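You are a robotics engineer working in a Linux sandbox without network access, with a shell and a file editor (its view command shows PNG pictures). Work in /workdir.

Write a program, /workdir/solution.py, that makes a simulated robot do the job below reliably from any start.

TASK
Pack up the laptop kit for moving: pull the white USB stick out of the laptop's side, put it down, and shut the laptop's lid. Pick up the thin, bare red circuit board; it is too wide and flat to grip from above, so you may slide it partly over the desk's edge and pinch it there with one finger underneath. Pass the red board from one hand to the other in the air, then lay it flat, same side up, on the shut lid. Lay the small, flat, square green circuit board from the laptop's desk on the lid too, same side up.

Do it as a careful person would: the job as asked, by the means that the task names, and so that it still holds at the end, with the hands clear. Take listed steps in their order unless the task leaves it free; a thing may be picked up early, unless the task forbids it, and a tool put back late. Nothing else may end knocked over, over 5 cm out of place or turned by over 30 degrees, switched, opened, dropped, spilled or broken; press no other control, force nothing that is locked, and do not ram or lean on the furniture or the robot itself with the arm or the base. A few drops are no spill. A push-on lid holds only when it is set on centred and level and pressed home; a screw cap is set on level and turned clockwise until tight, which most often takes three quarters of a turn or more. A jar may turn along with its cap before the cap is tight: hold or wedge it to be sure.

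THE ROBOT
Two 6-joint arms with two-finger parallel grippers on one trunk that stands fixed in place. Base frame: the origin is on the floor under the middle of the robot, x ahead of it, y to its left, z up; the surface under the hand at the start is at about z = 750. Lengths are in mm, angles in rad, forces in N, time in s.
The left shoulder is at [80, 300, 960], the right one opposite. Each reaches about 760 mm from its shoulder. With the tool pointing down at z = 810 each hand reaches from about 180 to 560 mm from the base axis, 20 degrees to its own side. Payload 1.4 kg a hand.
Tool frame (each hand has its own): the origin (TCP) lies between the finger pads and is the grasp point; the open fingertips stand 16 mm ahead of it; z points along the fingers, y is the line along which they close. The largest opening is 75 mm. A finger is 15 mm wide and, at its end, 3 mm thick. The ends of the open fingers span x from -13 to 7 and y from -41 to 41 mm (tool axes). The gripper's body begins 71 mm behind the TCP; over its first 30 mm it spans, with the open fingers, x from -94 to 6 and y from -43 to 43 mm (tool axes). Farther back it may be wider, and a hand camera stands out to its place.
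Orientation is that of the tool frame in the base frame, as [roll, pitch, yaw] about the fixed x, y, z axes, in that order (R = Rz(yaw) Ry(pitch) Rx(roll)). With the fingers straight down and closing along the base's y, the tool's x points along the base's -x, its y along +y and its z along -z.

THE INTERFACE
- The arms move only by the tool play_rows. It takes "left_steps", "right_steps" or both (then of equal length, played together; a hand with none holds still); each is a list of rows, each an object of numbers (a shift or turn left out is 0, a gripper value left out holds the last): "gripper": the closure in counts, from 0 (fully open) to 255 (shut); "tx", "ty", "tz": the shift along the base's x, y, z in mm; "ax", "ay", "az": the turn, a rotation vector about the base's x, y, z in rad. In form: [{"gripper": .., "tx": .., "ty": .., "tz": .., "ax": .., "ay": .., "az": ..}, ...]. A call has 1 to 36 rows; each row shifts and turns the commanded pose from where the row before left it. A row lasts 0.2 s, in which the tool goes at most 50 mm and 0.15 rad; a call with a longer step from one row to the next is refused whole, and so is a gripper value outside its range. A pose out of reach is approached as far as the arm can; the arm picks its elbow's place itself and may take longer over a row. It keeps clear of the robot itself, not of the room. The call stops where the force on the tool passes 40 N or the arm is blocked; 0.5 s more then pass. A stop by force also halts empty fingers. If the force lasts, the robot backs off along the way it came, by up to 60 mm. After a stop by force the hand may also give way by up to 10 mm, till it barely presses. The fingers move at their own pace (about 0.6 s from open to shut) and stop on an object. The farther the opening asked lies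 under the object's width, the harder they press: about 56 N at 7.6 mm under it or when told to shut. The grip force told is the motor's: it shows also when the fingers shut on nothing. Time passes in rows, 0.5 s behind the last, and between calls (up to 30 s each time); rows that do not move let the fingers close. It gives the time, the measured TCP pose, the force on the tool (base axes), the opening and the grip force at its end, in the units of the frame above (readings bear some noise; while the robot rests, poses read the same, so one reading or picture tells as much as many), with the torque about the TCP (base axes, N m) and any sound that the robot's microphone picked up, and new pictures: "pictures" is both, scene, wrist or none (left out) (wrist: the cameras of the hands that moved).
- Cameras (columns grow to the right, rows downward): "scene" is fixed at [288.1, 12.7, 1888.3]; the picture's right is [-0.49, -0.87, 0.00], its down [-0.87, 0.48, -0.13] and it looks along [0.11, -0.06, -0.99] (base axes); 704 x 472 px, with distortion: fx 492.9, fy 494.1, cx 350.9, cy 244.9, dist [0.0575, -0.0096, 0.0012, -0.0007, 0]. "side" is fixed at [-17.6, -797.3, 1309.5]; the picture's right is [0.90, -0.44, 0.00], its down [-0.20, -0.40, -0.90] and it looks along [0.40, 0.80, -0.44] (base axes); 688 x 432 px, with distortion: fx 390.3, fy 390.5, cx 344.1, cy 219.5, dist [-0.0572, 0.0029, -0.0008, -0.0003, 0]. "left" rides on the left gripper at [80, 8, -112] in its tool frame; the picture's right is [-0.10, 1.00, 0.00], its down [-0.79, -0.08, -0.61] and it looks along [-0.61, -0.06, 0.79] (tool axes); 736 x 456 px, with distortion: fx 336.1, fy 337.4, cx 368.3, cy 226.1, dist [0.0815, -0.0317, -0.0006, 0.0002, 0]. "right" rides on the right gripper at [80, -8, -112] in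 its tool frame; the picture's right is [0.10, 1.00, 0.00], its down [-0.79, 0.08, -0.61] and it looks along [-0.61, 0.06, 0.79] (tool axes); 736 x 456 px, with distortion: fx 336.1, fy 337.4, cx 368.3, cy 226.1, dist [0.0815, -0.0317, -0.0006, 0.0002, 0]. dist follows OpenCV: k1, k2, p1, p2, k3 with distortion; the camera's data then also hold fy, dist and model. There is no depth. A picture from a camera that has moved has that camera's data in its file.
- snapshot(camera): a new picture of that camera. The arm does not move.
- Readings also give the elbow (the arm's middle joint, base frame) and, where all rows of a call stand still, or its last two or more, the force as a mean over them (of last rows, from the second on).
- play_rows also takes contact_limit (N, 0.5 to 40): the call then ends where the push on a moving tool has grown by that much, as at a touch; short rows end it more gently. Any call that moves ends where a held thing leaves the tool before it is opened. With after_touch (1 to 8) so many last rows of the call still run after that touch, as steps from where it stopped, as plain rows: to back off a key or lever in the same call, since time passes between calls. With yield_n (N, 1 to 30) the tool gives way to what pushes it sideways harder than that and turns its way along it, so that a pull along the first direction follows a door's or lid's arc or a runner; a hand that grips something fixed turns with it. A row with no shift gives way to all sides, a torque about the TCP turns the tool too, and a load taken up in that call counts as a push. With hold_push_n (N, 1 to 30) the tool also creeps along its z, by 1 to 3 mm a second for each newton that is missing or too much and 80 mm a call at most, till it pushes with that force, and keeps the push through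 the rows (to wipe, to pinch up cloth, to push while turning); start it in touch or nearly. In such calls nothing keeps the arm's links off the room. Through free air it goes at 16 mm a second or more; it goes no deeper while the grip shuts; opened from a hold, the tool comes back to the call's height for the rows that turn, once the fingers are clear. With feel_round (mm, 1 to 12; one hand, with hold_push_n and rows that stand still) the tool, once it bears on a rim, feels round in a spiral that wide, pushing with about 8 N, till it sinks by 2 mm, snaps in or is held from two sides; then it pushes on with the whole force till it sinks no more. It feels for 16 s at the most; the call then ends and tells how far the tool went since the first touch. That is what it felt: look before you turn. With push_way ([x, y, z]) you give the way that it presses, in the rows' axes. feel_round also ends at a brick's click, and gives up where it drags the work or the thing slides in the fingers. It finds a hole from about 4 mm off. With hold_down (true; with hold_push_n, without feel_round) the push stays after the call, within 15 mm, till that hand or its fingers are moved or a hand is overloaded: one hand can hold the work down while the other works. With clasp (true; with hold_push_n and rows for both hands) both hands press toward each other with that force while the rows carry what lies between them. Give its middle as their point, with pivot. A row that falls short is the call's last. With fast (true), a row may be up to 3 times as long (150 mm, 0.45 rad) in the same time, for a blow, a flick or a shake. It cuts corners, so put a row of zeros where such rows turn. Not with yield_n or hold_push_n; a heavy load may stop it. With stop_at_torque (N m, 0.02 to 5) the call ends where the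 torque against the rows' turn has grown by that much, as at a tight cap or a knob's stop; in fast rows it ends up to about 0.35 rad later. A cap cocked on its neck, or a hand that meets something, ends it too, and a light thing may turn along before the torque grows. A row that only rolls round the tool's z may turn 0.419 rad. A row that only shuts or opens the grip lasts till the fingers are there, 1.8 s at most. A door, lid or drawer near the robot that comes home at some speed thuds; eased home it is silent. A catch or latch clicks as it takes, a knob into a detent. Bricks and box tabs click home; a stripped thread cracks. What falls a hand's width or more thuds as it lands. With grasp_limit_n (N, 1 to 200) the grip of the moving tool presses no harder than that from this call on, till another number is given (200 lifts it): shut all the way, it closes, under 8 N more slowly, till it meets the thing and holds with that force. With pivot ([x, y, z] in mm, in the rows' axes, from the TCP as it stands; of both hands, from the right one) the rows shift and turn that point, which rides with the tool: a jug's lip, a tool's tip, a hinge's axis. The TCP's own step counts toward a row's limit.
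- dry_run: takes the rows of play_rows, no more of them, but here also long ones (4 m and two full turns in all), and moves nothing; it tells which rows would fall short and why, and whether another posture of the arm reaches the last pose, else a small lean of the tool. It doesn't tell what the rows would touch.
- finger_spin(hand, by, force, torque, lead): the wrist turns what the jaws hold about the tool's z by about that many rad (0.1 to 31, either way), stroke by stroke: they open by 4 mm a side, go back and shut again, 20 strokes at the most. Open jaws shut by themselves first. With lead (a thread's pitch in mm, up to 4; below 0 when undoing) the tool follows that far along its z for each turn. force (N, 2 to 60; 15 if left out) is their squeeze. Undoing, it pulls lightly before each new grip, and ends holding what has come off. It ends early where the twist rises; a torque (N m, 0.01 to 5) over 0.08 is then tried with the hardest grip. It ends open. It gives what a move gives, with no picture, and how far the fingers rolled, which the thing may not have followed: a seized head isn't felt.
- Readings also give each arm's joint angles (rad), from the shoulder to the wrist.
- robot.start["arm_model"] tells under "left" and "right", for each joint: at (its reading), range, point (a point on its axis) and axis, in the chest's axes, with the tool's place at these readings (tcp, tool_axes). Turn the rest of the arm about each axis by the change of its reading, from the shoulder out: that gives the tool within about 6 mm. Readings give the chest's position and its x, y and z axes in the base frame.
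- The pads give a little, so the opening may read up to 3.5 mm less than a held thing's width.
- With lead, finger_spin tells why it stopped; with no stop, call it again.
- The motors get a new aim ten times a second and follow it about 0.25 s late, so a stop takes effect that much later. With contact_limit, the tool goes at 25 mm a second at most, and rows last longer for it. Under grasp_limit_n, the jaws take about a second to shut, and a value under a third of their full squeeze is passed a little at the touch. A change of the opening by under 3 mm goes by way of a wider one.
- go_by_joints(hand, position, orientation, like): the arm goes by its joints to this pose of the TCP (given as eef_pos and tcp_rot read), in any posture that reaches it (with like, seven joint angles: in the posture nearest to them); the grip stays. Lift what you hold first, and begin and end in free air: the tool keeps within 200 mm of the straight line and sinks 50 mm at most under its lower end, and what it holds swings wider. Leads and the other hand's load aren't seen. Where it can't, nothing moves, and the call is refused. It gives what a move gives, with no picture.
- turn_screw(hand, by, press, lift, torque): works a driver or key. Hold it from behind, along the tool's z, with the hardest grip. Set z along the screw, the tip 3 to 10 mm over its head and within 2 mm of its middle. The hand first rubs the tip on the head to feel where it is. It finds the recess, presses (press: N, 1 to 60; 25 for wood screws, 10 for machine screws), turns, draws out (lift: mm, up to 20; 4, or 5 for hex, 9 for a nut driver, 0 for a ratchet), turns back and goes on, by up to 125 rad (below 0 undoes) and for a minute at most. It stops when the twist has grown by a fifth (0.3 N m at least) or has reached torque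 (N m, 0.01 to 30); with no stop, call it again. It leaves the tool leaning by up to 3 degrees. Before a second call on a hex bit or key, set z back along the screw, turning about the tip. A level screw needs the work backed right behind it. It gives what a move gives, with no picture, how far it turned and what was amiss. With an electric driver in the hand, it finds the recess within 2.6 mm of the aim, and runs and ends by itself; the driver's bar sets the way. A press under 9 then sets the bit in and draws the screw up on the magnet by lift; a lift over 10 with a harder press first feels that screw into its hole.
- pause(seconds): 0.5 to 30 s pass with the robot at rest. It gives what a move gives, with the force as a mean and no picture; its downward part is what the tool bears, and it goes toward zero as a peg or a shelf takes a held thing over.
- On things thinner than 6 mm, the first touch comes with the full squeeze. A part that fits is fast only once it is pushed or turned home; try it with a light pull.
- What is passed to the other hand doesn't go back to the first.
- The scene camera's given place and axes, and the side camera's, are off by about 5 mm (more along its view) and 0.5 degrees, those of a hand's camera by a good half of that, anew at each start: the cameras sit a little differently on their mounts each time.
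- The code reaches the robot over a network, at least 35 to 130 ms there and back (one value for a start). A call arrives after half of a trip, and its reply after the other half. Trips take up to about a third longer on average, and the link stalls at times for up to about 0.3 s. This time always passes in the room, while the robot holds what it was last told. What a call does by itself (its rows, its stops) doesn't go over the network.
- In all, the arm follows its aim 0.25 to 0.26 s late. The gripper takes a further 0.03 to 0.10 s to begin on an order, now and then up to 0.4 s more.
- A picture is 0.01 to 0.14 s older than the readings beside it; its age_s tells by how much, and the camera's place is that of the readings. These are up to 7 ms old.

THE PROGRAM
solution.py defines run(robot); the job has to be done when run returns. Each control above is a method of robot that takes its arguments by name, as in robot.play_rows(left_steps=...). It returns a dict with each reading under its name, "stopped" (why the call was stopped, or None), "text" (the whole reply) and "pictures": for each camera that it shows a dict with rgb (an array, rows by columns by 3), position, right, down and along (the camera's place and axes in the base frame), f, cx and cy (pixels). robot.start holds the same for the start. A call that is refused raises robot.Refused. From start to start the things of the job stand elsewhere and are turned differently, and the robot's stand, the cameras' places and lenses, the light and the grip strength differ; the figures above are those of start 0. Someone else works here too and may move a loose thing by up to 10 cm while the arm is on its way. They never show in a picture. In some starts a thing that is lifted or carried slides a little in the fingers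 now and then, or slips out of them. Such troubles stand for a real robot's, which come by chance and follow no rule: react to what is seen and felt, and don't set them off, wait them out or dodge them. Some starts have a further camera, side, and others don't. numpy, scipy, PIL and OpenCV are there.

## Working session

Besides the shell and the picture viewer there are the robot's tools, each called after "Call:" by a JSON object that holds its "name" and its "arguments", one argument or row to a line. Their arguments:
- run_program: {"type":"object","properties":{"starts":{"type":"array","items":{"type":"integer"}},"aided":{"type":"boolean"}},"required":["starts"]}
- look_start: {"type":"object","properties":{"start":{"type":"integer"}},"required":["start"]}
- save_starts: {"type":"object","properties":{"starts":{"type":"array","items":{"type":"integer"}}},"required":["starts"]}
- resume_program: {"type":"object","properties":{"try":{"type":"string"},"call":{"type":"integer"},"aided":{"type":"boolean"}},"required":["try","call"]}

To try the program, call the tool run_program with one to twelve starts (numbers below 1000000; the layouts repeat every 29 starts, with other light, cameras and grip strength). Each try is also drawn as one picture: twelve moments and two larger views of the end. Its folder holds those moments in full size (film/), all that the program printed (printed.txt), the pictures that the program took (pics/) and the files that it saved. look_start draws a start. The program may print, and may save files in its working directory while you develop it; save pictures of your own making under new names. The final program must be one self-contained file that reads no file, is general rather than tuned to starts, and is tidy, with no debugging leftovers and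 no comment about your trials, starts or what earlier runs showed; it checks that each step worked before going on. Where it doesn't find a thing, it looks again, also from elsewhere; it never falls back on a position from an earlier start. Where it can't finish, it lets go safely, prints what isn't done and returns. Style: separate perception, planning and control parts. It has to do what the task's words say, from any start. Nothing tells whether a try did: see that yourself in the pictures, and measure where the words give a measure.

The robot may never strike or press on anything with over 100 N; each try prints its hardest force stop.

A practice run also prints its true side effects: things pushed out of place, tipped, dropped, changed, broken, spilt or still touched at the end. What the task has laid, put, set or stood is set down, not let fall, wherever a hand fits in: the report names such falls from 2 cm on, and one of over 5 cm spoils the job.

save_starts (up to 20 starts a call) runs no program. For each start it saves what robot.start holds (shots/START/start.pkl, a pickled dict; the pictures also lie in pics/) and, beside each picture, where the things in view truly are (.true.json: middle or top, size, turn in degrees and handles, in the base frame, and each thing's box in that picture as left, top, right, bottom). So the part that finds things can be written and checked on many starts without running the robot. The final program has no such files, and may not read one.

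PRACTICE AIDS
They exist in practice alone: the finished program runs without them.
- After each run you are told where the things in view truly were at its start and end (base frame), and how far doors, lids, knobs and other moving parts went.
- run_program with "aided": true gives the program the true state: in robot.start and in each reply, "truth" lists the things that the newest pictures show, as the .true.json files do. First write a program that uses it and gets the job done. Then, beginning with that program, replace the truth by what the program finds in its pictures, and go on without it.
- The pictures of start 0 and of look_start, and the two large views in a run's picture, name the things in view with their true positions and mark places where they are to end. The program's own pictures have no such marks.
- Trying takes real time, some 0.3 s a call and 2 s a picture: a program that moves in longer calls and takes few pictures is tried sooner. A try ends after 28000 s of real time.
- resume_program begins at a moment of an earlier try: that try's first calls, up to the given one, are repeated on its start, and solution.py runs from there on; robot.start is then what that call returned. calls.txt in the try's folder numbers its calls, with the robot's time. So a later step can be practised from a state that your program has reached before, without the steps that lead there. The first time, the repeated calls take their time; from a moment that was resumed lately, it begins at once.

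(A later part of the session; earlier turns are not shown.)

```bash
cd /workdir && ls && wc -l src/*.py && cat build.py && cat src/a_head.py src/b_see.py
```

```text
L.sh
R.py
S.py
build.py
calfit.pkl
cands.pkl
dev_013.py
dev_018.py
dev_head.py
dry.py
good_v1.py
good_v2.py
kin.py
lib.py
mc.py
mont.py
old_job.py
pics
plot.py
runs
shots
solution.py
src
start0
t1.py
t10.py
t11.py
t12.py
t13.py
t14.py
t15.py
t16.py
t17.py
t18.py
t19.py
t2.py
t20.py
t21.py
t22.py
t23.py
t3.py
t30.py
t31.py
t32.py
t33.py
t34.py
t35.py
t36.py
t4.py
t40.py
t41.py
t42.py
t43.py
t44.py
t45.py
t46.py
t47.py
t48.py
t49.py
t5.py
t50.py
t51.py
t52.py
t6.py
t7.py
t8.py
t9.py
tab.py
v
x1.py
x2.py
x3.py
x4.py
x5.py
x6.py
x7.py
  117 src/a_head.py
  305 src/b_see.py
  161 src/c_arm.py
  199 src/d_plan.py
  343 src/e_grips.py
  175 src/f_control.py
  145 src/g_look.py
  264 src/h_job.py
 1709 total
import glob,sys
s=''.join(open(f).read() for f in sorted(glob.glob('/workdir/src/[a-z]_*.py')))
if len(sys.argv)>1:
    s+='\n\n'+open('/workdir/dev_head.py').read()
    if len(sys.argv)>3: s+='REPLAY=(%r,%d)\n'%('/workdir/runs/'+sys.argv[2]+'/rec.pkl',int(sys.argv[3]))
    elif sys.argv[1].endswith('.py'): s+=open(sys.argv[1]).read()
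open('/workdir/solution.py','w').write(s)
"""Pack up the laptop kit: unplug the stick, shut the lid, lay both boards on it.

Lengths are in mm and angles in rad; poses are 4 x 4 matrices in the base frame.
The parts are: geometry, perception, arm model, planning, control and the job.
"""
import copy
import itertools

import cv2
import numpy as np
from scipy.optimize import least_squares
from scipy.spatial.distance import cdist
from scipy.spatial.transform import Rotation

# The things' own measures. A flat thing's frame lies in the middle of its top
# face, with x along the first of its two lengths. The laptop's frame lies in
# the middle of its keyboard, with x toward the hinge and y toward its left side.
KEYBOARD = (114.0, 341.0)
DECK_HEIGHT, DECK_FRONT, DECK_BACK, LAPTOP_WIDTH = 22.5, -137.0, 120.0, 358.0
HINGE = (112.6, 0.0, 2.5)
LID_LENGTH, LID_THICKNESS, LID_STOP = 250.0, 8.0, np.radians(109)
STICK, STICK_THICKNESS, PORT_DEPTH = (60.0, 24.0), 9.0, 7.5
BOARD_SIZES = {"red": (100.0, 70.0), "green": (60.0, 44.0)}
BOARD_THICKNESS = 4.6

# The robot's own measures.
NOMINAL_DESK = 750.0
FULL_GAP = 75.0
FINGERTIP = np.array([5.8, 39.0, 15.2])
SIDE_SIGN = {"left": 1, "right": -1}


class Trouble(Exception):
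    """A step cannot be done."""


# ======================================================================
# Geometry
# ======================================================================

X, Y, Z = np.eye(3)
DOWN = np.diag([-1.0, 1.0, -1.0])


def unit(vector):
    vector = np.asarray(vector, float)
    return vector / np.linalg.norm(vector, axis=-1, keepdims=True)


def turn(vector):
    """The matrix of a rotation vector."""
    return cv2.Rodrigues(np.asarray(vector, float))[0]


def turn_vector(matrix):
    return Rotation.from_matrix(matrix).as_rotvec()


def pose(position=(0, 0, 0), axes=np.eye(3)):
    result = np.eye(4)
    result[:3, :3], result[:3, 3] = axes, position
    return result


def flat_pose(x, y, z, yaw):
    return pose((x, y, z), turn(yaw * Z))


def yaw_of(frame):
    return np.arctan2(frame[1, 0], frame[0, 0])


def inverse(frame):
    return pose(-frame[:3, :3].T @ frame[:3, 3], frame[:3, :3].T)


def place(frame, points):
    """Points of a frame, given in its parent."""
    return np.asarray(points, float) @ frame[:3, :3].T + frame[:3, 3]


def shifted(frame, shift):
    return pose(shift) @ frame


def nudged(frame, change):
    """A frame shifted and turned about its own origin by six numbers."""
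    return pose(frame[:3, 3] + change[:3], turn(change[3:]) @ frame[:3, :3])


def pivoted(frame, point, vector):
    """A frame turned about one of its own points, by a rotation vector in its own axes."""
    return frame @ pose(point, turn(vector)) @ pose(-np.asarray(point, float))


def difference(start, end):
    """The six numbers that nudge one frame into another."""
    return np.r_[end[:3, 3] - start[:3, 3], turn_vector(end[:3, :3] @ start[:3, :3].T)]


def between(start, end, count):
    """Evenly spaced frames from one to another, both included."""
    change = difference(start, end)
    return [nudged(start, change * part) for part in np.linspace(0, 1, count)]


def wrap(angle, period=2 * np.pi):
    return (angle + period / 2) % period - period / 2


def corners(size):
    """A rectangle's corners in its own frame, counter-clockwise."""
    return np.array([[1, 1, 0], [-1, 1, 0], [-1, -1, 0], [1, -1, 0]]) * np.r_[size, 0] / 2


def grid_points(xs, ys):
    return np.stack(np.meshgrid(xs, ys, [0.0], indexing="ij"), -1)[:, :, 0]


# ======================================================================
# Perception
# ======================================================================

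class View:
    """A picture, the best known pose of its camera, and the pixels that show the room."""

    def __init__(self, picture, frame=None):
        self.rgb = np.asarray(picture["rgb"])[:, :, :3].astype(np.float32)
        self.lens = np.array([[picture["f"], 0, picture["cx"]],
                              [0, picture.get("fy", picture["f"]), picture["cy"]], [0, 0, 1.0]])
        self.distortion = np.array(picture.get("dist", np.zeros(5)), float)
        self.frame = self.given_frame(picture) if frame is None else frame
        self.clear = np.ones(self.rgb.shape[:2], np.float32)

    @staticmethod
    def given_frame(picture):
        left, _, right = np.linalg.svd(np.array([picture[k] for k in ("right", "down", "along")]).T)
        return pose(picture["position"], left @ right)

    def project(self, points):
        """The pixels of points; those outside the lens's field go far off the picture."""
        local = place(inverse(self.frame), points)
        depth = np.maximum(local[..., 2], 1e-3)
        x, y = local[..., 0] / depth, local[..., 1] / depth
        k1, k2, p1, p2, k3 = self.distortion
        r2 = np.minimum(x * x + y * y, 2.0)
        gain = 1 + r2 * (k1 + r2 * (k2 + r2 * k3))
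        u = x * gain + 2 * p1 * x * y + p2 * (r2 + 2 * x * x)
        v = y * gain + p1 * (r2 + 2 * y * y) + 2 * p2 * x * y
        pixels = np.stack([u, v], -1) * np.diag(self.lens)[:2] + self.lens[:2, 2]
        return np.where((r2 < 2.0)[..., None], pixels, -1e4)

    def bearings(self, pixels):
        """Unit rays through pixels, in the camera's own frame."""
        flat = cv2.undistortPointsIter(np.asarray(pixels, float).reshape(-1, 1, 2), self.lens,
                                       self.distortion, None, None, (3, 20, 1e-8)).reshape(-1, 2)
        return unit(np.c_[flat, np.ones(len(flat))])

    def pixels_per_mm(self, point):
        return self.lens[0, 0] / np.linalg.norm(point - self.frame[:3, 3])

    def hide(self, points):
        """Mark the pixels that show the hull of some points."""
        pixels = self.project(points)
        hull = cv2.convexHull(pixels[pixels.min(1) > -1000].astype(np.int32))
        cv2.fillConvexPoly(self.clear, hull, 0.0)
        cv2.polylines(self.clear, [hull], True, 0.0, 13)

    @staticmethod
    def sample(image, pixels):
        pixels = pixels.astype(np.float32)
        return cv2.remap(image, pixels[..., 0], pixels[..., 1], cv2.INTER_LINEAR)

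    def colours(self):
        """Smoothed red, green and blue, with the colour cast of the light taken out."""
        smooth = cv2.GaussianBlur(self.rgb, (0, 0), 0.8)
        pixels = smooth[::4, ::4].reshape(-1, 3)
        pixels = pixels[(pixels.max(1) < 250) & (pixels.min(1) > 20)]
        level = pixels.mean(1)
        tints = pixels / level[:, None]
        white = np.median(tints, 0)
        pale = (np.ptp(tints / white, axis=1) < 0.12) & (level > 90)
        if pale.sum() > 300:
            white = np.median(tints[pale & (level >= np.percentile(level[pale], 60))], 0)
        return cv2.split(smooth * (white.mean() / white).astype(np.float32))


def ramp(value, low, high):
    return np.clip((value - low) / (high - low), 0, 1)


def redness(view):
    red, green, blue = view.colours()
    return ramp((red - np.maximum(green, blue)) / (red + 20), 0.08, 0.22)


def greenness(view):
    red, green, blue = view.colours()
    return ramp(green - red, 6, 18) * ramp(green - blue, -18, -6)


def keyboard_blue(view):
    red, green, blue = view.colours()
    return ramp(blue - red, 10, 22) * ramp(green / (blue + 1), 0.42, 0.55) * ramp(green, 45, 70)


def paleness(view, around):
    """How much lighter than the desk round a level frame each pixel is."""
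    light = sum(view.colours())
    pixels = view.project(place(around, grid_points(*[np.arange(-60, 61, 5.0)] * 2)))
    seen = view.sample(light, pixels)[view.sample(view.clear, pixels) > 0.99]
    if not len(seen):
        return 0 * light
    return ramp(light / np.median(seen[seen >= 0.55 * seen.max()]), 0.9, 1.15).astype(np.float32)


def search_rectangle(view, likeness, size, plane, reach, yaws, step=2.0):
    """The place in a plane where a rectangle of this likeness fits best, and how well (0 to 1).

    The search covers +-reach round the plane's origin.
    """
    border = 8.0
    half = int((np.hypot(*size) / 2 + border) / step) + 1
    counts = [int(r / step) for r in reach]
    grid = grid_points(*[np.arange(-n - half, n + half + 1) * step for n in counts])
    pixels = view.project(place(plane, grid))
    seen = view.sample(view.clear, pixels)
    like = view.sample(likeness, pixels) * seen
    u, v = np.mgrid[-half:half + 1, -half:half + 1] * step
    best = (plane, -1.0)
    for yaw in yaws:
        out = np.maximum(abs(u * np.cos(yaw) + v * np.sin(yaw)) - size[0] / 2,
                         abs(v * np.cos(yaw) - u * np.sin(yaw)) - size[1] / 2)
        inside, ring = out < 0, (out >= 0) & (out < border)
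        kernel = ((inside * 1.0 - ring) / inside.sum()).astype(np.float32)
        fit = cv2.matchTemplate(like - 0.25 * seen, kernel, cv2.TM_CCORR)
        i, j = np.unravel_index(fit.argmax(), fit.shape)
        if fit[i, j] > best[1]:
            best = (plane @ flat_pose((i - counts[0]) * step, (j - counts[1]) * step, 0, yaw), fit[i, j])
    return best


def edge_points(view, start, end, outward, span, likeness=None, count=24):
    """Pixels of the edge that runs within span pixels of a line between two points.

    With a likeness the edge is where that falls off outward, else where the colour changes most.
    """
    along = start + np.linspace(0.05, 0.95, count)[:, None] * (end - start)
    middle = view.project(along)
    tangent = view.project(along + 0.01 * (end - start)) - middle
    normal = tangent[:, ::-1] * [1, -1] / (np.linalg.norm(tangent, axis=1, keepdims=True) + 1e-9)
    normal *= np.sign(((view.project(along + outward) - middle) * normal).sum(1))[:, None]
    offsets = np.arange(-span - 1.5, span + 1.6, 0.5)
    pixels = middle[:, None] + normal[:, None] * offsets[None, :, None]
    sideways = normal[:, None, ::-1] * [1, -1]
    image = view.rgb if likeness is None else likeness
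    profile = np.mean([view.sample(image, pixels + k * sideways) for k in (-2, -1, 0, 1, 2)], 0)
    if likeness is None:
        slope = np.linalg.norm(profile[:, 4:] - profile[:, :-4], axis=2) / 120
    else:
        slope = cv2.blur(profile, (9, 1))
        slope = 3 * (slope[:, :-4] - slope[:, 4:])
    seen = cv2.erode(view.sample(view.clear, pixels), np.ones((1, 9)))[:, 2:-2] > 0.99
    slope = np.where(seen, slope, 0)
    rows, peak = np.arange(count), slope[:, 1:-1].argmax(1) + 1
    before, top, after = (slope[rows, peak + k] for k in (-1, 0, 1))
    good = (top > 0.2) & (top >= np.maximum(before, after)) & (np.minimum(before, after) > 0)
    fine = 0.25 * (before - after) / np.minimum(before - 2 * top + after, -1e-6)
    return (middle + normal * (offsets[peak + 2] + fine)[:, None])[good]


def outline_rays(view, frame, size, span, likeness=None):
    """For each side of a rectangle, the camera's rays to its edge."""
    points = corners(size)
    rays = []
    for start, end in zip(points, np.roll(points, -1, 0)):
        pixels = edge_points(view, place(frame, start), place(frame, end),
                             frame[:3, :3] @ unit(start + end), span, likeness)
        rays.append(view.bearings(pixels) if len(pixels) else np.zeros((0, 3)))
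    return rays


def outline_misses(in_camera, size, rays):
    """For each side, the angles by which its rays miss a rectangle (positive outside)."""
    points = place(in_camera, corners(size))
    normals = unit(np.cross(points, np.roll(points, -1, 0)))
    return [side @ normal for side, normal in zip(rays, normals)]


class Outline:
    """A rectangle fitted to its edges in one picture."""

    def __init__(self, view, likeness, size, guess, freedom, spans=(10, 5)):
        """freedom holds how far each of the six numbers of the pose may lie from the guess."""
        self.size, self.frame, self.rays = size, guess, []
        focal, to_camera, change = view.lens[0, 0], inverse(view.frame), np.zeros(6)

        def misses(change):
            frame = to_camera @ nudged(guess, change * freedom)
            return np.concatenate(outline_misses(frame, size, self.rays)) * focal

        for span, image in [(span, likeness) for span in spans] + [(3, None), (2, None)]:
            self.rays = outline_rays(view, self.frame, size, span, image)
            scale = 0.2 * span
            change = least_squares(lambda c: np.r_[scale * np.arcsinh(misses(c) / scale), 0.7 * c],
                                   change, loss="soft_l1", f_scale=scale, max_nfev=15).x
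            self.frame = nudged(guess, change * freedom)
        self.in_camera = to_camera @ self.frame
        self.rays = [side[abs(miss) * focal < 0.9] for side, miss
                     in zip(self.rays, outline_misses(self.in_camera, size, self.rays))]
        self.support = np.array([len(side) for side in self.rays])

    def sides_seen(self, points=6):
        return int((self.support >= points).sum())

    def outweighs(self, earlier):
        """Whether to believe this outline rather than an earlier one of the same thing."""
        return (earlier is None or self.support.sum() >= earlier.support.sum()
                or np.linalg.norm(self.frame[:3, 3] - earlier.frame[:3, 3]) > 15)


def find_keyboard(view, guess, reach, yaw_range, freedom):
    """The keyboard's outline near a guess, or None."""
    likeness = keyboard_blue(view)
    yaws = np.arange(-yaw_range, yaw_range + 0.01, 0.05)
    rough, fit = search_rectangle(view, likeness, KEYBOARD, guess, reach, yaws, 3.0)
    if fit < 0.12:
        return None
    outline = Outline(view, likeness, KEYBOARD, rough, np.array(freedom), (25, 14, 6))
    return outline if outline.sides_seen(4) >= 3 else None


def finger_silhouette(views):
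    """Where the open fingers are in a hand camera: they alone stay dark in all its pictures."""
    return cv2.GaussianBlur(np.max([view.rgb.max(2) for view in views], 0), (0, 0), 0.5)


def find_fingertip(brightest, near):
    """The pixel of the end of a finger that points up in the picture, or None."""
    zoom, half = 4, 24
    left, top = np.round(near).astype(int) - half
    patch = cv2.resize(brightest[top:top + 2 * half + 12, left:left + 2 * half], None,
                       fx=zoom, fy=zoom, interpolation=cv2.INTER_CUBIC)
    dark = np.percentile(patch, 4)
    level = np.percentile(patch, 60)
    for _ in range(2):
        _, labels = cv2.connectedComponents((patch < (dark + level) / 2).astype(np.uint8))
        at_foot = labels[-1][labels[-1] > 0]
        if not len(at_foot):
            return None
        rows, columns = np.nonzero(labels == np.bincount(at_foot).argmax())
        first = rows.min()
        if first < 4 * zoom or level < dark + 30:
            return None
        middle = columns[rows < first + 3 * zoom].mean()
        level = np.median(patch[first - 4 * zoom:first - 2 * zoom,
                                max(int(middle) - 3 * zoom, 0):int(middle) + 3 * zoom])
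    return np.array([left, top]) + (np.array([middle, first]) + 0.5) / zoom - 0.5


def find_stick(view, guess, reach, yaw_range):
    """The frame of the white stick's body near a guess, or None."""
    likeness = paleness(view, guess)
    rough, fit = search_rectangle(view, likeness, STICK, guess, reach,
                                  np.arange(-yaw_range, yaw_range + 0.01, 0.1), 1.0)
    return rough if fit > 0.35 else None


BOARD_LIKENESS = {"red": redness, "green": greenness}
ON_A_LEVEL = np.array([4, 4, 0.15, 0.002, 0.002, 0.08])
IN_THE_AIR = np.array([4, 4, 4, 0.05, 0.05, 0.08])


def find_board(view, colour, plane, reach, freedom=ON_A_LEVEL):
    """The outline of a board that lies in or near a plane, within reach of its origin, or None."""
    size, likeness = BOARD_SIZES[colour], BOARD_LIKENESS[colour](view)
    rough, fit = search_rectangle(view, likeness, size, plane, reach, np.radians(range(-90, 90, 5)), 2.5)
    if fit < 0.3:
        return None
    scale = view.pixels_per_mm(rough[:3, 3])
    outline = Outline(view, likeness, size, rough, freedom, (max(6 * scale, 4), max(2.5 * scale, 3)))
    return outline if outline.sides_seen() >= 3 and outline.support.sum() >= 40 else None


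def find_desk_edge(view, height, x_range, y_range):
    """A frame on the desk's front edge, with x pointing onto the desk, or None.

    The edge is the farthest long straight line across the area at which the colour changes.
    """
    step, middle = 0.5, np.mean(y_range)
    xs, ys = np.arange(*x_range, step), np.arange(*y_range, 4.0)
    lines = []
    for slope in np.arange(-0.15, 0.151, 0.005):
        points = grid_points(xs, ys) + height * Z + (slope * (ys - middle))[:, None] * X
        pixels = view.project(points)
        colours, seen = view.sample(view.rgb, pixels), view.sample(view.clear, pixels) > 0.99
        seen = seen[6:] & seen[:-6]
        change = np.minimum(np.linalg.norm(colours[6:] - colours[:-6], axis=2), 200) * seen
        covered = (change > 30).sum(1) > np.maximum(0.55 * seen.sum(1), 20)
        lines.append((covered * change.sum(1), slope))
    strength = np.array([line for line, _ in lines])
    found = np.flatnonzero(strength.max(0))
    if not len(found):
        return None
    strength[:, :max(found[-1] - 10, 0)] = 0
    best, at = np.unravel_index(strength.argmax(), strength.shape)
    return flat_pose(xs[at + 3], middle, height, -np.arctan(lines[best][1]))


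def find_clutter(views, points):
    """For a grid of points on the desk: which are seen to be bare, and which to be covered."""
    bare, seen = np.zeros((2,) + points.shape[:2], bool)
    for view in views:
        pixels = view.project(points)
        colours = view.sample(cv2.merge(view.colours()), pixels)
        clear = view.sample(view.clear, pixels) > 0.99
        if clear.any():
            light = colours.max(2)
            plain = (light > 0.45 * np.percentile(light[clear], 70)) & (np.ptp(colours, axis=2) < 0.22 * light)
            bare |= clear & plain
            seen |= clear
    return bare, seen & ~bare
```

```bash
cd /workdir && cat src/c_arm.py src/d_plan.py
```

```text
# ======================================================================
# Arm model and its calibration
# ======================================================================

JOINTS = [0, 1, 3, 4, 5, 6]
LINK_MASSES = np.array([0.0, 1.47, 0.98, 0.47, 0.4, 0.6])
JOINT_GIVE = np.radians([0, 0.05, 0.1, 0.12, 0.05, 0])
JOINT_PLAY = np.radians([0, 0, 0, 0.14, 0.08, 0.1])
JOINT_NOISE = np.radians([0.2, 0.06, 0.06, 0.1, 0.1, 0.1])
# How far the joints' zeros (6), the camera's mount (6), the joints' give (3) and the
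# tool's place at the home readings (3) may be off.
ERROR_SPREAD = np.r_[np.radians([0.6, 0.7, 0.7, 4, 2.5, 2.5]), [3.0] * 3, [0.005] * 3,
                     [0.4] * 3, [2.5] * 3]


class ArmModel:
    """An arm's kinematics, with the errors that lie between its readings and its true pose."""

    def __init__(self, start, side):
        model = start["arm_model"][side]
        chest = pose(start["chest position"], np.array(start["chest axes"], float).T)
        self.home = np.array(model["at"])[JOINTS]
        self.limits = np.array(model["range"])[JOINTS].T
        self.points = place(chest, np.array(model["point"])[JOINTS])
        self.axes = unit(np.array(model["axis"])[JOINTS] @ chest[:3, :3].T)
        left, _, right = np.linalg.svd(np.array(model["tool_axes"]).T)
        self.home_tool = chest @ pose(model["tcp"], left @ right)
        read = pose(start[side + "_eef_pos"],
                    Rotation.from_euler("xyz", start[side + "_tcp_rot"]).as_matrix())
        self.given_mount = inverse(read) @ View.given_frame(start["pictures"][side])
        p = self.points
        self.mass_centres = np.array([p[0], (p[1] + p[2]) / 2, (p[2] + p[3]) / 2, p[4],
                                      p[5] + 30 * Z, p[5] - 50 * Z])
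        self.home_torques = self.gravity_torques(self.home)
        self.set_errors(np.zeros(len(ERROR_SPREAD)))

    def set_errors(self, errors):
        self.errors = errors
        at_home = self.read_pose(self.home + self.slip(self.home_torques))
        self.shift = self.home_tool[:3, 3] - at_home[:3, 3] + errors[15:]
        self.mount = nudged(self.given_mount, errors[6:12])

    def links(self, joints):
        """How each link has moved from its place at the home readings."""
        frame, frames = np.eye(4), []
        for point, axis, angle in zip(self.points, self.axes, joints - self.home):
            rotation = turn(axis * angle)
            frame = frame @ pose(point - rotation @ point, rotation)
            frames.append(frame)
        return np.array(frames)

    def hinges(self, links):
        """A point on each joint's axis, and that axis."""
        return (np.einsum("nij,nj->ni", links[:, :3, :3], self.points) + links[:, :3, 3],
                np.einsum("nij,nj->ni", links[:, :3, :3], self.axes))

    def gravity_torques(self, joints):
        links = self.links(joints)
        points, axes = self.hinges(links)
        centres = np.einsum("nij,nj->ni", links[:, :3, :3], self.mass_centres) + links[:, :3, 3]
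        beyond = np.cumsum(LINK_MASSES[::-1])[::-1, None]
        levers = np.cumsum((LINK_MASSES[:, None] * centres)[::-1], 0)[::-1] - beyond * points
        return (np.cross(levers / 1000, -9.81 * Z) * axes).sum(1)

    def slip(self, torques):
        """True joint angles less their readings."""
        give = JOINT_GIVE * (1 + np.r_[0, self.errors[12:15], 0, 0])
        return self.errors[:6] + give * torques + JOINT_PLAY * np.tanh(torques / 0.05)

    def true_joints(self, readings):
        return readings + self.slip(self.gravity_torques(readings))

    def readings_for(self, joints):
        return joints - self.slip(self.gravity_torques(joints - self.errors[:6]))

    def read_pose(self, readings):
        """The tool's pose as the robot itself reckons it."""
        return self.links(readings)[-1] @ self.home_tool

    def tool(self, joints):
        return shifted(self.read_pose(joints), self.shift)

    def solve(self, target, seed):
        """The joint angles near a seed that bring the tool to a pose, or None."""
        joints, weights = np.array(seed, float), np.array([1, 1, 1, 200, 200, 200.0])
        target = shifted(target, -self.shift)
        for _ in range(40):
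            links = self.links(joints)
            tool = links[-1] @ self.home_tool
            miss = difference(tool, target) * weights
            if np.linalg.norm(miss) < 0.05:
                return joints
            points, axes = self.hinges(links)
            slopes = np.c_[np.cross(axes, tool[:3, 3] - points), axes].T * weights[:, None]
            step = np.linalg.solve(slopes.T @ slopes + 20 * np.eye(6), slopes.T @ miss)
            joints = np.clip(joints + step * min(1, 0.5 / (abs(step).max() + 1e-9)),
                             *(self.limits + self.errors[:6]))
        return None


class Calibration:
    """Fits both arms' errors and the keyboard's place to what the hand cameras saw."""

    def __init__(self, models, keyboard):
        self.models, self.first_keyboard, self.keyboard = models, keyboard, keyboard
        self.sightings, self.fingertips = [], []
        self.values = np.zeros(len(models) * len(ERROR_SPREAD) + 4)

    def add_keyboard(self, side, readings, rays):
        """Keep a sighting, weighted for the noise of the pixels and the play of the joints."""
        model = self.models[side]
        joints = model.true_joints(readings)
        misses = self.keyboard_misses(model, joints, rays)
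        shakes = [self.keyboard_misses(model, joints + shake, rays) - misses for shake in np.diag(JOINT_NOISE)]
        sides = np.repeat(np.arange(4), [len(side) for side in rays])
        spread = (0.0015 ** 2 * np.eye(len(misses)) + 0.001 ** 2 * (sides[:, None] == sides)
                  + np.transpose(shakes) @ shakes)
        self.sightings.append((model, readings, model.gravity_torques(readings), rays,
                               np.linalg.inv(np.linalg.cholesky(spread))))

    def count(self, side):
        return sum(model is self.models[side] for model, *_ in self.sightings)

    def add_fingertip(self, side, point, ray):
        self.fingertips.append((self.models[side], point, ray))

    def keyboard_misses(self, model, joints, rays):
        camera = model.tool(joints) @ model.mount
        return np.concatenate(outline_misses(inverse(camera) @ self.keyboard, KEYBOARD, rays))

    def sighting_misses(self, model, readings, torques, rays, weights):
        return weights @ self.keyboard_misses(model, readings + model.slip(torques), rays)

    def apply(self, values):
        for model, errors in zip(self.models.values(), values[:-4].reshape(len(self.models), -1)):
            model.set_errors(errors * ERROR_SPREAD)
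        self.keyboard = nudged(self.first_keyboard, np.r_[values[-4:-1] * [12, 12, 4], 0, 0, values[-1] * 0.015])

    def misses(self, values):
        self.apply(values)
        parts = [values]
        parts += [self.sighting_misses(*sighting) for sighting in self.sightings]
        for model, point, ray in self.fingertips:
            parts.append((unit(place(inverse(model.mount), point)) - ray) / 0.0015)
        return np.concatenate(parts)

    def fit(self):
        self.values = least_squares(self.misses, self.values, loss="soft_l1", f_scale=3.0, max_nfev=12).x
        self.apply(self.values)

    def strays(self):
        """For each sighting, its misses as a multiple of those to be expected."""
        return np.array([np.sqrt(np.mean(self.sighting_misses(*sighting) ** 2)) for sighting in self.sightings])

    def fit_without_strays(self):
        self.fit()
        while len(self.sightings) > 1 and self.strays().max() > 1.2:
            del self.sightings[self.strays().argmax()]
            self.fit()


# ======================================================================
# Planning: clearances and routes
# ======================================================================

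STRAIGHTEST_ELBOW = 0.7


class Box:
    def __init__(self, low, high, frame=np.eye(4)):
        low, high = np.array(low, float), np.array(high, float)
        self.to_box, self.half = inverse(frame @ pose((low + high) / 2)), (high - low) / 2

    def distance(self, points):
        out = abs(place(self.to_box, points)) - self.half
        return np.linalg.norm(np.maximum(out, 0), axis=-1) + np.minimum(out.max(-1), 0)


CROSSBAR = Box((-110, -420, 785), (170, 420, 850))
POST = Box((-110, -50, 850), (-10, 50, 1900))


def ball_row(start, end, radius, spacing=20):
    """Balls (x, y, z, radius) along a line."""
    start, end = np.array(start, float), np.array(end, float)
    points = np.linspace(start, end, int(np.linalg.norm(end - start) / spacing) + 2)
    return np.c_[points, np.full(len(points), radius)]


def finger_balls(gap):
    """Both wedge-shaped fingers, in the tool's frame."""
    rows = []
    for sign in (-1, 1):
        for z, reach, thick in ((13, -8, 3), (2, -18, 7), (-12, -33, 11), (-26, -50, 15),
                                (-40, -68, 19), (-54, -88, 24), (-64, -90, 24)):
            for y in (gap / 2 + 1.5, gap / 2 + thick - 1.5):
                rows.append(ball_row((5.5, sign * y, z), (reach, sign * y, z), 1.5))
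    return np.vstack(rows)


def palm_balls(side):
    """The gripper's body and its camera, in the tool's frame."""
    lens = (80, 8 * SIDE_SIGN[side], -112)
    return np.vstack([ball_row((-8, y, -85), (-80, y, -85), 15) for y in (-29, 0, 29)]
                     + [ball_row((-44, 0, -110), (-44, 0, -175), 32), ball_row((0, 0, -120), lens, 12),
                        ball_row(lens, np.add(lens, (10, 0, -12)), 19)])


def board_balls(colour, frame):
    """A board's rim."""
    points = place(frame, corners(BOARD_SIZES[colour]) - BOARD_THICKNESS / 2 * Z)
    return np.vstack([ball_row(a, b, BOARD_THICKNESS / 2) for a, b in zip(points, np.roll(points, 1, 0))])


def board_box(colour, frame):
    half = corners(BOARD_SIZES[colour])[0]
    return Box(-half - BOARD_THICKNESS * Z, half + BOARD_THICKNESS * Z, frame)


def moved_balls(frame, balls):
    return np.c_[place(frame, balls[:, :3]), balls[:, 3]]


class Body:
    """An arm with its hand and what that holds, as balls."""

    def __init__(self, model, side):
        self.model, self.palm, p = model, palm_balls(side), model.points
        self.link_balls = {1: ball_row((p[1] + p[2]) / 2, p[2], 42, 40),
                           2: ball_row(p[2] + (30, 0, 52), p[3], 36, 40),
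                           3: np.vstack([ball_row(p[3], p[4], 34), ball_row(p[4], p[4] + 45 * X, 30)])}
        self.load = np.zeros((0, 4))
        self.set_gap(FULL_GAP)

    def set_gap(self, gap):
        self.fingers = finger_balls(gap)

    def opened(self, gap):
        """The same arm with another opening of its fingers."""
        body = copy.copy(self)
        body.set_gap(gap)
        return body

    def hand(self):
        """The hand and its load, in the tool's frame."""
        return np.vstack([self.palm, self.fingers, self.load])

    def balls(self, joints):
        links = self.model.links(joints)
        parts = [moved_balls(links[k], balls) for k, balls in self.link_balls.items()]
        parts.append(moved_balls(links[-1] @ self.model.home_tool, self.hand()))
        return np.vstack(parts) + np.r_[self.model.shift, 0]


def clearance(balls, boxes, others=None):
    """The least distance from some balls to boxes and to other balls."""
    least = min([(box.distance(balls[:, :3]) - balls[:, 3]).min() for box in boxes], default=np.inf)
    if others is not None:
        least = min(least, (cdist(balls[:, :3], others[:, :3]) - balls[:, 3:] - others[:, 3]).min())
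    return least


def joint_room(model, joints):
    """How far a posture is from the joints' ends and from a stretched elbow."""
    both = np.array([joints, joints - model.errors[:6]])
    return min((both - model.limits[0]).min(), (model.limits[1] - both).min(),
               0.4 * (joints[2] - STRAIGHTEST_ELBOW))


def posture_for(model, target):
    """The joint angles for a pose of the tool, or None."""
    toward = target[:3, 3] - 170 * target[:3, 2] - 44 * target[:3, 0] - model.points[0]
    seed = np.r_[np.arctan2(toward[1], toward[0]) * model.axes[0, 2], model.home[1:]]
    seed[5] += difference(model.tool(seed), target)[3:] @ model.hinges(model.links(seed))[1][5]
    return model.solve(target, np.clip(seed, *model.limits))


def comfort(body, tools, boxes, others=None, enough=25.0, least=-np.inf):
    """The least room that an arm has along some poses, with its joints' room counted as mm too.

    The reckoning stops as soon as the room is known to be no more than least.
    """
    model, room, joints = body.model, enough, None
    for tool in tools:
        if room <= least:
            break
        joints = posture_for(model, tool) if joints is None else model.solve(tool, joints)
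        if joints is None:
            return -np.inf
        room = min(room, 10 + 150 * joint_room(model, joints), clearance(body.balls(joints), boxes, others))
    return room


def best_of(options, score, what):
    """The option with the highest score, the earliest of equals; that score must be above zero."""
    scores = [score(option) for option in options]
    if not scores or max(scores) <= 0:
        raise Trouble(f"there is no room to {what}")
    return options[int(np.argmax(scores))]


def joint_line(start, end, step=0.05):
    return np.linspace(start, end, int(abs(end - start).max() / step) + 2)[1:]


def straight_line(model, joints, targets, step=8.0):
    """Postures that take the tool through poses along straight lines, or None."""
    path, here = [], model.tool(joints)
    for target in targets:
        change = difference(here, target)
        count = int(max(np.linalg.norm(change[:3]), 150 * np.linalg.norm(change[3:])) / step) + 1
        for k in range(1, count + 1):
            joints = model.solve(nudged(here, change * k / count), joints)
            if joints is None:
                return None
            path.append(joints)
        here = target
    return path


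def find_route(body, start, goal, boxes, others, margin=25.0):
    """Postures from one to another that keep clear of everything, or None."""
    model = body.model

    def room(joints):
        return clearance(body.balls(joints), boxes, others)

    ends = [(joints, model.tool(joints)[:3, 3], min(room(joints), margin) - 2) for joints in (start, goal)]

    def free(path):
        for joints in path[::-1]:
            here = model.tool(joints)[:3, 3]
            if room(joints) < min([margin] + [least + 0.12 * np.linalg.norm(here - there)
                                              for _, there, least in ends]):
                return False
        return True

    def raised(joints):
        for shift in (0 * Z, 50 * Z, 110 * Z, 130 * Z - 50 * X, 190 * Z):
            path = straight_line(model, joints, [shifted(model.tool(joints), shift)], 15.0)
            if path is not None and free(path):
                yield path

    ups, downs = list(raised(start)), list(raised(goal))
    pairs = sorted(itertools.product(ups, downs), key=lambda pair: len(pair[0]) + len(pair[1]))
    for up, down in pairs:
        across = list(joint_line(up[-1], down[-1]))
        if free(across):
            return up + across + down[::-1] + [goal]
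    random = np.random.default_rng(0)
    for attempt in range(150 if pairs else 0):
        up, down = pairs[attempt % len(pairs)]
        via = (up[-1] + down[-1]) / 2 + [0, -0.3, 0, 0, 0, 0] + random.normal(0, 0.15 + 0.003 * attempt, 6)
        if joint_room(model, via) > 0.05 and room(via) > margin:
            across = list(joint_line(up[-1], via)) + list(joint_line(via, down[-1]))
            if free(across):
                return up + across + down[::-1] + [goal]
    return None
```

```bash
cd /workdir && cat src/e_grips.py
```

```text
# ======================================================================
# Planning: the desk, and where the hands go on it
# ======================================================================

OVERHANG = 36.0
PINCH_GAP = 40.0
HANDOVER_DEPTH = 9.0
# The taking hand's leans, for each way round that it may hold the board.
HANDOVER_LEANS = {0: (0.25, 0.0), 2: (0.0, -0.2)}
# The giving hand's heading, dip and roll.
HANDOVER_ATTITUDES = np.radians([(105, 25, -12), (110, 33, -12), (100, 25, -24), (100, 33, -24),
                                 (110, 42, -20), (88, 33, -34)])
CARRY_ROOM = 14.0
AWAY = np.array([1.0, -0.3, 0.0])


class Desk:
    """What is known of the desk and the things on it."""

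    def __init__(self, keyboard):
        self.keyboard = keyboard
        self.lid_angles = [LID_STOP]
        self.edge = None
        self.boards = {}
        self.clutter = []
        self.bare_points, self.bare_room = np.zeros((0, 3)), np.zeros(0)

    def height(self):
        return self.keyboard[2, 3] - DECK_HEIGHT

    def at_port(self, out):
        """The frame of a stick's body in the middle of the laptop's left side, drawn out this far."""
        return self.keyboard @ flat_pose((DECK_FRONT + DECK_BACK) / 2, LAPTOP_WIDTH / 2 + 5 + STICK[0] / 2 + out,
                                         -PORT_DEPTH, np.pi / 2)

    def drawn_out(self, stick):
        return place(inverse(self.at_port(0)), stick[:3, 3])[0]

    def lid_frame(self, angle):
        return self.keyboard @ pose(HINGE, turn(angle * Y))

    def lid_box(self, angle):
        return Box((-LID_LENGTH, -LAPTOP_WIDTH / 2, 0), (5, LAPTOP_WIDTH / 2, LID_THICKNESS),
                   self.lid_frame(angle))

    def on_lid(self, x=0.0, y=0.0):
        """The frame of a board that lies on the shut lid, this far from its middle."""
        return self.lid_frame(0) @ pose((x - LID_LENGTH / 2, y, LID_THICKNESS + BOARD_THICKNESS))

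    def on_desk(self, x, y):
        return flat_pose(x, y, self.height() + BOARD_THICKNESS, 0)

    def inside_lid(self, points):
        """How far points are from the shut lid's rim, seen from above; below 0 outside."""
        local = place(inverse(self.on_lid()), points)[..., :2]
        return ((LID_LENGTH / 2, LAPTOP_WIDTH / 2) - abs(local)).min(-1)

    def inside_edge(self, points):
        return place(inverse(self.edge), points)[..., 0]

    def support_under(self, points):
        return np.where(self.inside_lid(points) > 0, self.on_lid()[2, 3] - BOARD_THICKNESS, self.height())

    def is_laid(self, colour):
        """Whether a board lies on the lid with all its corners."""
        return self.inside_lid(place(self.boards[colour], corners(BOARD_SIZES[colour]))).min() > 5

    def overhanging(self, y):
        """The frame of the red board when it sticks out over the desk's edge."""
        along = (y - self.edge[1, 3]) / self.edge[1, 1]
        return self.edge @ pose((BOARD_SIZES["red"][0] / 2 - OVERHANG, along, BOARD_THICKNESS))

    def top(self):
        edge = flat_pose(190, 0, self.height(), 0) if self.edge is None else self.edge
        return Box((0, -1500, -100), (1500, 1500, 0), edge)

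    def laptop(self):
        base = Box((DECK_FRONT, -LAPTOP_WIDTH / 2, -DECK_HEIGHT), (DECK_BACK, LAPTOP_WIDTH / 2, 0), self.keyboard)
        return [base] + [self.lid_box(angle) for angle in self.lid_angles]

    def board_boxes(self, but=None):
        return [board_box(colour, frame) for colour, frame in self.boards.items() if colour != but]

    def tall_things(self):
        return [CROSSBAR, POST] + self.clutter

    def around(self, colour, board):
        """What a hand must keep clear of while it holds a board that lies in this frame."""
        beside = self.inside_lid(board[:3, 3]) < 0
        return self.tall_things() + self.board_boxes(colour) + (self.laptop() if beside else [])

    def below(self, colour):
        """What a board must be carried over."""
        return [self.top()] + self.laptop() + self.clutter + self.board_boxes(colour)

    def everything(self):
        return [CROSSBAR, POST] + self.below(None)

    def map_things(self, points, bare, covered):
        """Keep the bare places of a grid, and take wide unknown things to be as high as a mouse."""
        step = points[1, 0, 0] - points[0, 0, 0]
        on_desk = self.inside_edge(points) > 0
        known = np.min([box.distance(points) - 45 for box in self.laptop()]
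                       + [box.distance(points) - 12 for box in self.board_boxes()], 0) < 0
        room = step * cv2.distanceTransform(np.pad(bare & on_desk, 1).astype(np.uint8), cv2.DIST_L2, 5)[1:-1, 1:-1]
        self.bare_points, self.bare_room = points[room > 0], room[room > 0]
        wide = cv2.morphologyEx((covered & on_desk & ~known).astype(np.uint8), cv2.MORPH_OPEN,
                                np.ones((int(20 / step),) * 2))
        count, labels = cv2.connectedComponents(wide)
        self.clutter = [Box(points[labels == k].min(0), points[labels == k].max(0) + 42 * Z)
                        for k in range(1, count)]


def stick_grip(stick):
    """The tool over the stick's outer end, with its camera toward the laptop."""
    return stick @ pose((13, 0, FINGERTIP[2] - STICK_THICKNESS - 2.5), DOWN)


def lid_hook(desk, angle, radius):
    """The left tool's pose whose shut fingers reach round the lid's side and lie against its back."""
    lid, box, fingers = desk.lid_frame(angle), desk.lid_box(angle), finger_balls(0)
    dip = np.interp(angle, np.radians([30, 100]), np.radians([75, 5]))
    axes = desk.keyboard[:3, :3] @ turn(np.radians(41) * Z) @ turn((dip - np.pi / 2) * X) @ DOWN
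    tool = pose(place(lid, (-radius, LAPTOP_WIDTH / 2 - 32, 90)), axes)
    for _ in range(20):
        tool = shifted(tool, -clearance(moved_balls(tool, fingers), [box]) * lid[:3, 2])
    return tool


def plan_lid(body, desk):
    """The poses that bring the fingers from beside the open lid to behind it, and those that shut it."""
    def poses(radius):
        arc = [lid_hook(desk, angle, radius) for angle in np.linspace(LID_STOP, 0, 23)]
        behind = shifted(arc[0], 12 * desk.lid_frame(LID_STOP)[:3, 2])
        return [behind @ pose(-95 * Z), behind] + arc

    best = best_of([poses(radius) for radius in (185, 170, 155)],
                   lambda path: comfort(body, path, desk.tall_things(), enough=12), "shut the lid")
    return best[:2], best[2:]


def aligned(board, like):
    """A board's frame, or the same turned by half a turn, whichever is nearer to another frame."""
    return board if board[:3, 0] @ like[:3, 0] > 0 else board @ flat_pose(0, 0, 0, np.pi)


class EdgeGrip:
    """A way to hold a board from above, with a finger at each of two opposite edges."""

    def __init__(self, colour, quarters=0, lean=0.0, along=0.0, depth=BOARD_THICKNESS + 0.5, push=AWAY):
        """The tips reach this deep below the top face, this far along the edges from their middle."""
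        self.push = push
        self.width, self.depth, self.quarters = BOARD_SIZES[colour][1 - quarters % 2], depth, quarters
        self.opening = min(self.width + 20, FULL_GAP)
        upright = flat_pose(along, 0, FINGERTIP[2] - depth + 7 * abs(np.sin(lean)), quarters * np.pi / 2) @ pose(axes=DOWN)
        self.on_board = pivoted(upright, FINGERTIP[2] * Z, lean * Y)

    def tool(self, board):
        return board @ self.on_board

    def approach(self, board):
        """The poses that bring the open fingers round the board.

        Where it is nearly as wide as their opening, the hand leans: one finger comes down well
        beside the board and slides up against it, and as the hand then straightens, the other
        finger has all the spare room to itself. The first finger is the one that faces along push.
        """
        grip, spare, up = self.tool(board), (self.opening - self.width) / 2, (self.depth + 9) * board[:3, 2]
        if spare > 6:
            return [shifted(grip, up), grip]
        side = -1 if grip[:3, 1] @ self.push > 0 else 1
        tip, lean = (0, side * self.opening / 2, FINGERTIP[2]), side * (self.depth + 7) / self.opening * X

        def at(outside, lean):
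            return pivoted(grip @ pose(side * (outside - spare) * Y), tip, lean)

        return [shifted(at(8, lean), up), shifted(at(8, lean), Z), shifted(at(-4, lean), Z), at(-5, 0 * lean)]


def plan_pick(body, desk, colour):
    """The edge grip with most room for a board where it lies."""
    board, sizes = desk.boards[colour], BOARD_SIZES[colour]

    def score(grip):
        poses = grip.approach(board) + [shifted(grip.tool(board), 38 * Z)]
        return comfort(body.opened(grip.opening), poses, desk.around(colour, board), enough=15)

    options = [EdgeGrip(colour, quarters, lean) for lean in (0.0, 0.2, -0.2, 0.4) for quarters in (0, 2, 1, 3)
               if sizes[1 - quarters % 2] < FULL_GAP]
    return best_of(options, score, f"take the {colour} board")


def plan_lay(body, desk, colour, in_hand, start, places):
    """The frame, at one of these places, in which the hand can best lay the board that it holds."""
    def score(board):
        tool = board @ inverse(in_hand)
        room = min(comfort(body, [tool, tool @ pose(-40 * Z)], desk.around(colour, board), enough=20),
                   clearance(board_balls(colour, board), desk.board_boxes(colour)))
        if room > 0:
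            room = min(room, 5 + comfort(body, between(start, tool, 5), [CROSSBAR, POST]))
        return room - abs(wrap(yaw_of(tool) - np.pi))

    options = [spot @ flat_pose(0, 0, 0, yaw) for spot in places for yaw in np.arange(8) * np.pi / 4]
    return best_of(options, score, f"lay the {colour} board")


def raised_clear(hand, tool, boxes):
    """A pose raised until the hand's balls pass over the boxes."""
    while clearance(moved_balls(tool, hand), boxes) < CARRY_ROOM:
        tool = shifted(tool, 2 * Z)
    return tool


def low_line(hand, start, end, boxes):
    """Poses that carry a hand's balls from one pose to another, no higher than the boxes need."""
    length = np.linalg.norm(difference(start, end)[:2])
    tools = between(start, end, int(length / 12) + 4)
    parts = np.linspace(0, 1, len(tools))
    lowest = min(start[2, 3], end[2, 3])
    heights = [raised_clear(hand, shifted(tool, (lowest - tool[2, 3]) * Z), boxes)[2, 3] for tool in tools]
    heights = (np.array(heights) - 0.7 * length * abs(parts - parts[:, None])).max(1)
    return [shifted(tool, (height - tool[2, 3]) * Z) for tool, height in zip(tools, heights)] + [end]


def slide_line(start, end):
    """A board's frames on its way over the desk; it turns in the middle part of the way."""
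    change = difference(start, end)
    return [nudged(start, change * np.repeat([part, ramp(part, 0.1, 0.9)], 3)) for part in np.linspace(0, 1, 11)]


def level_tool(position, heading, dip):
    """The right tool pointing along a heading and a little downward, one finger above the other."""
    return pose(position, turn((heading - np.pi / 2) * Z) @ turn(-(dip + np.pi / 2) * X))


class Pinch:
    """The poses for pinching the overhanging board from its right side."""

    def __init__(self, desk, board, heading, dip):
        self.board, self.dip = aligned(board, desk.edge), dip
        rim = place(inverse(desk.edge) @ self.board, (-30, -BOARD_SIZES["red"][1] / 2, -BOARD_THICKNESS / 2))
        point = place(desk.edge, (-20, rim[1] + 10, rim[2]))
        self.before = level_tool(point - 30 * desk.edge[:3, 1], heading, dip + 0.26)
        self.around = level_tool(point, heading, dip)
        self.lifted = shifted(self.around, 32 * Z)
        self.over_desk = shifted(self.around, 48 * Z + 60 * desk.edge[:3, 0])
        self.in_hand = inverse(level_tool(point, heading, 0)) @ self.board

    def room(self, body, desk):
        poses = [self.before, self.around, self.lifted, self.over_desk]
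        body = body.opened(PINCH_GAP)
        return min(comfort(body, poses, desk.tall_things()), 15 + comfort(body, poses[:2], [desk.top()]))


def plan_pinch(body, desk, boards):
    """The flattest pinch with enough room, for any of these places of the board."""
    options = [Pinch(desk, board, heading, dip) for board in boards
               for dip in np.radians([16, 20, 24, 28, 33]) for heading in np.radians([90, 82, 74])]
    return best_of(options, lambda pinch: pinch.room(body, desk) - 12 * pinch.dip, "pinch the red board")


class Slide:
    """A way to bring the red board from where it lies to its place over the desk's edge."""

    def __init__(self, grip, start, goal):
        self.grip = grip
        self.boards = slide_line(start, goal)
        self.turning = abs(difference(start, goal)[5])
        self.tools = [self.grip.tool(board) for board in self.boards]

    def swept(self):
        """The balls of the board and the fingers' ends along the way."""
        tips = finger_balls(FULL_GAP + 12)
        tips = tips[tips[:, 2] > -15]
        return np.vstack([board_balls("red", board) for board in self.boards]
                         + [moved_balls(tool, tips) for tool in self.tools])


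def plan_slide(body, desk, goal):
    """Which way round to take the red board so that the hand can bring it to its goal."""
    board = desk.boards["red"]

    def score(slide):
        poses = slide.grip.approach(slide.boards[0]) + slide.tools
        room = comfort(body.opened(FULL_GAP), poses, desk.tall_things(), enough=18)
        return room * (1 - 0.05 * slide.turning)

    options = [Slide(EdgeGrip("red", lean=lean, push=push), board @ flat_pose(0, 0, 0, yaw), goal)
               for lean in (0.2, 0.0) for push in (AWAY, -AWAY) for yaw in (0, np.pi)]
    return best_of(options, score, "slide the red board")


def free_spot(desk, keep_off):
    """A bare place for the green board, near to where it lies and away from some balls."""
    points = desk.bare_points
    if len(points):
        room = np.minimum(desk.bare_room, cdist(points[:, :2], keep_off[:, :2]).min(1) - 15)
        stretch = np.linalg.norm(points[:, :2] - (60, -300), axis=1)
        score = (np.minimum(room, 52) - 0.04 * np.linalg.norm(points - desk.boards["green"][:3, 3], axis=1)
                 - np.maximum(abs(stretch - 350) - 90, 0))
        if room[score.argmax()] > 38:
            return desk.on_desk(*points[score.argmax(), :2])
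    raise Trouble("there is no bare place on the desk")


def plan_taking(taker, desk, board, giver_balls, giver_tool, ways_round=(0, 2)):
    """The taking hand's best grip on the red board, beside the giving fingers, and its room."""
    along = np.clip(place(inverse(board), giver_tool[:3, 3])[0] + 38, -20, 30)
    taker, best = taker.opened(FULL_GAP), (None, 0.0)
    for quarters, lean in [(quarters, lean) for quarters in ways_round for lean in HANDOVER_LEANS[quarters]]:
        grip = EdgeGrip("red", quarters, lean, along, HANDOVER_DEPTH)
        poses = [grip.tool(board) @ pose(-50 * Z)] + grip.approach(board)[1::2]
        room = comfort(taker, poses, [CROSSBAR, POST] + desk.below("red"), giver_balls, enough=18, least=best[1])
        if room > best[1]:
            best = (grip, room)
    return best


def plan_handover(giver, taker, desk, pinch):
    """The giving tool's pose, low over the desk, in which the other hand can take the board.

    The board slopes toward the other arm, which could not reach so far with its hand upright.
    """
    giver = giver.opened(30)
    hand = np.vstack([giver.hand(), board_balls("red", pinch.in_hand)])
    options = []
    for inside, y, (heading, dip, roll) in itertools.product((70, 95, 125), (-275, -245, -215), HANDOVER_ATTITUDES):
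        tool = level_tool((0, 0, 0), heading, dip) @ flat_pose(0, 0, 0, roll)
        middle = place(desk.edge, (inside, y - desk.edge[1, 3], 30))
        options.append(raised_clear(hand, shifted(tool, middle - (tool @ pinch.in_hand)[:3, 3]), desk.below("red")))

    def score(tool):
        board = tool @ pinch.in_hand
        way = between(pinch.over_desk, tool, 4)[1:]
        room = comfort(giver, way + [tool @ pose(-50 * Z)], [CROSSBAR, POST], enough=30) - 12
        if room > 0:
            balls = giver.balls(posture_for(giver.model, tool))
            room = min(room, plan_taking(taker, desk, board, balls, tool)[1])
        return room * board[2, 2] / (board[2, 3] - desk.height() + 40)

    return best_of(options, score, "pass the board")
```

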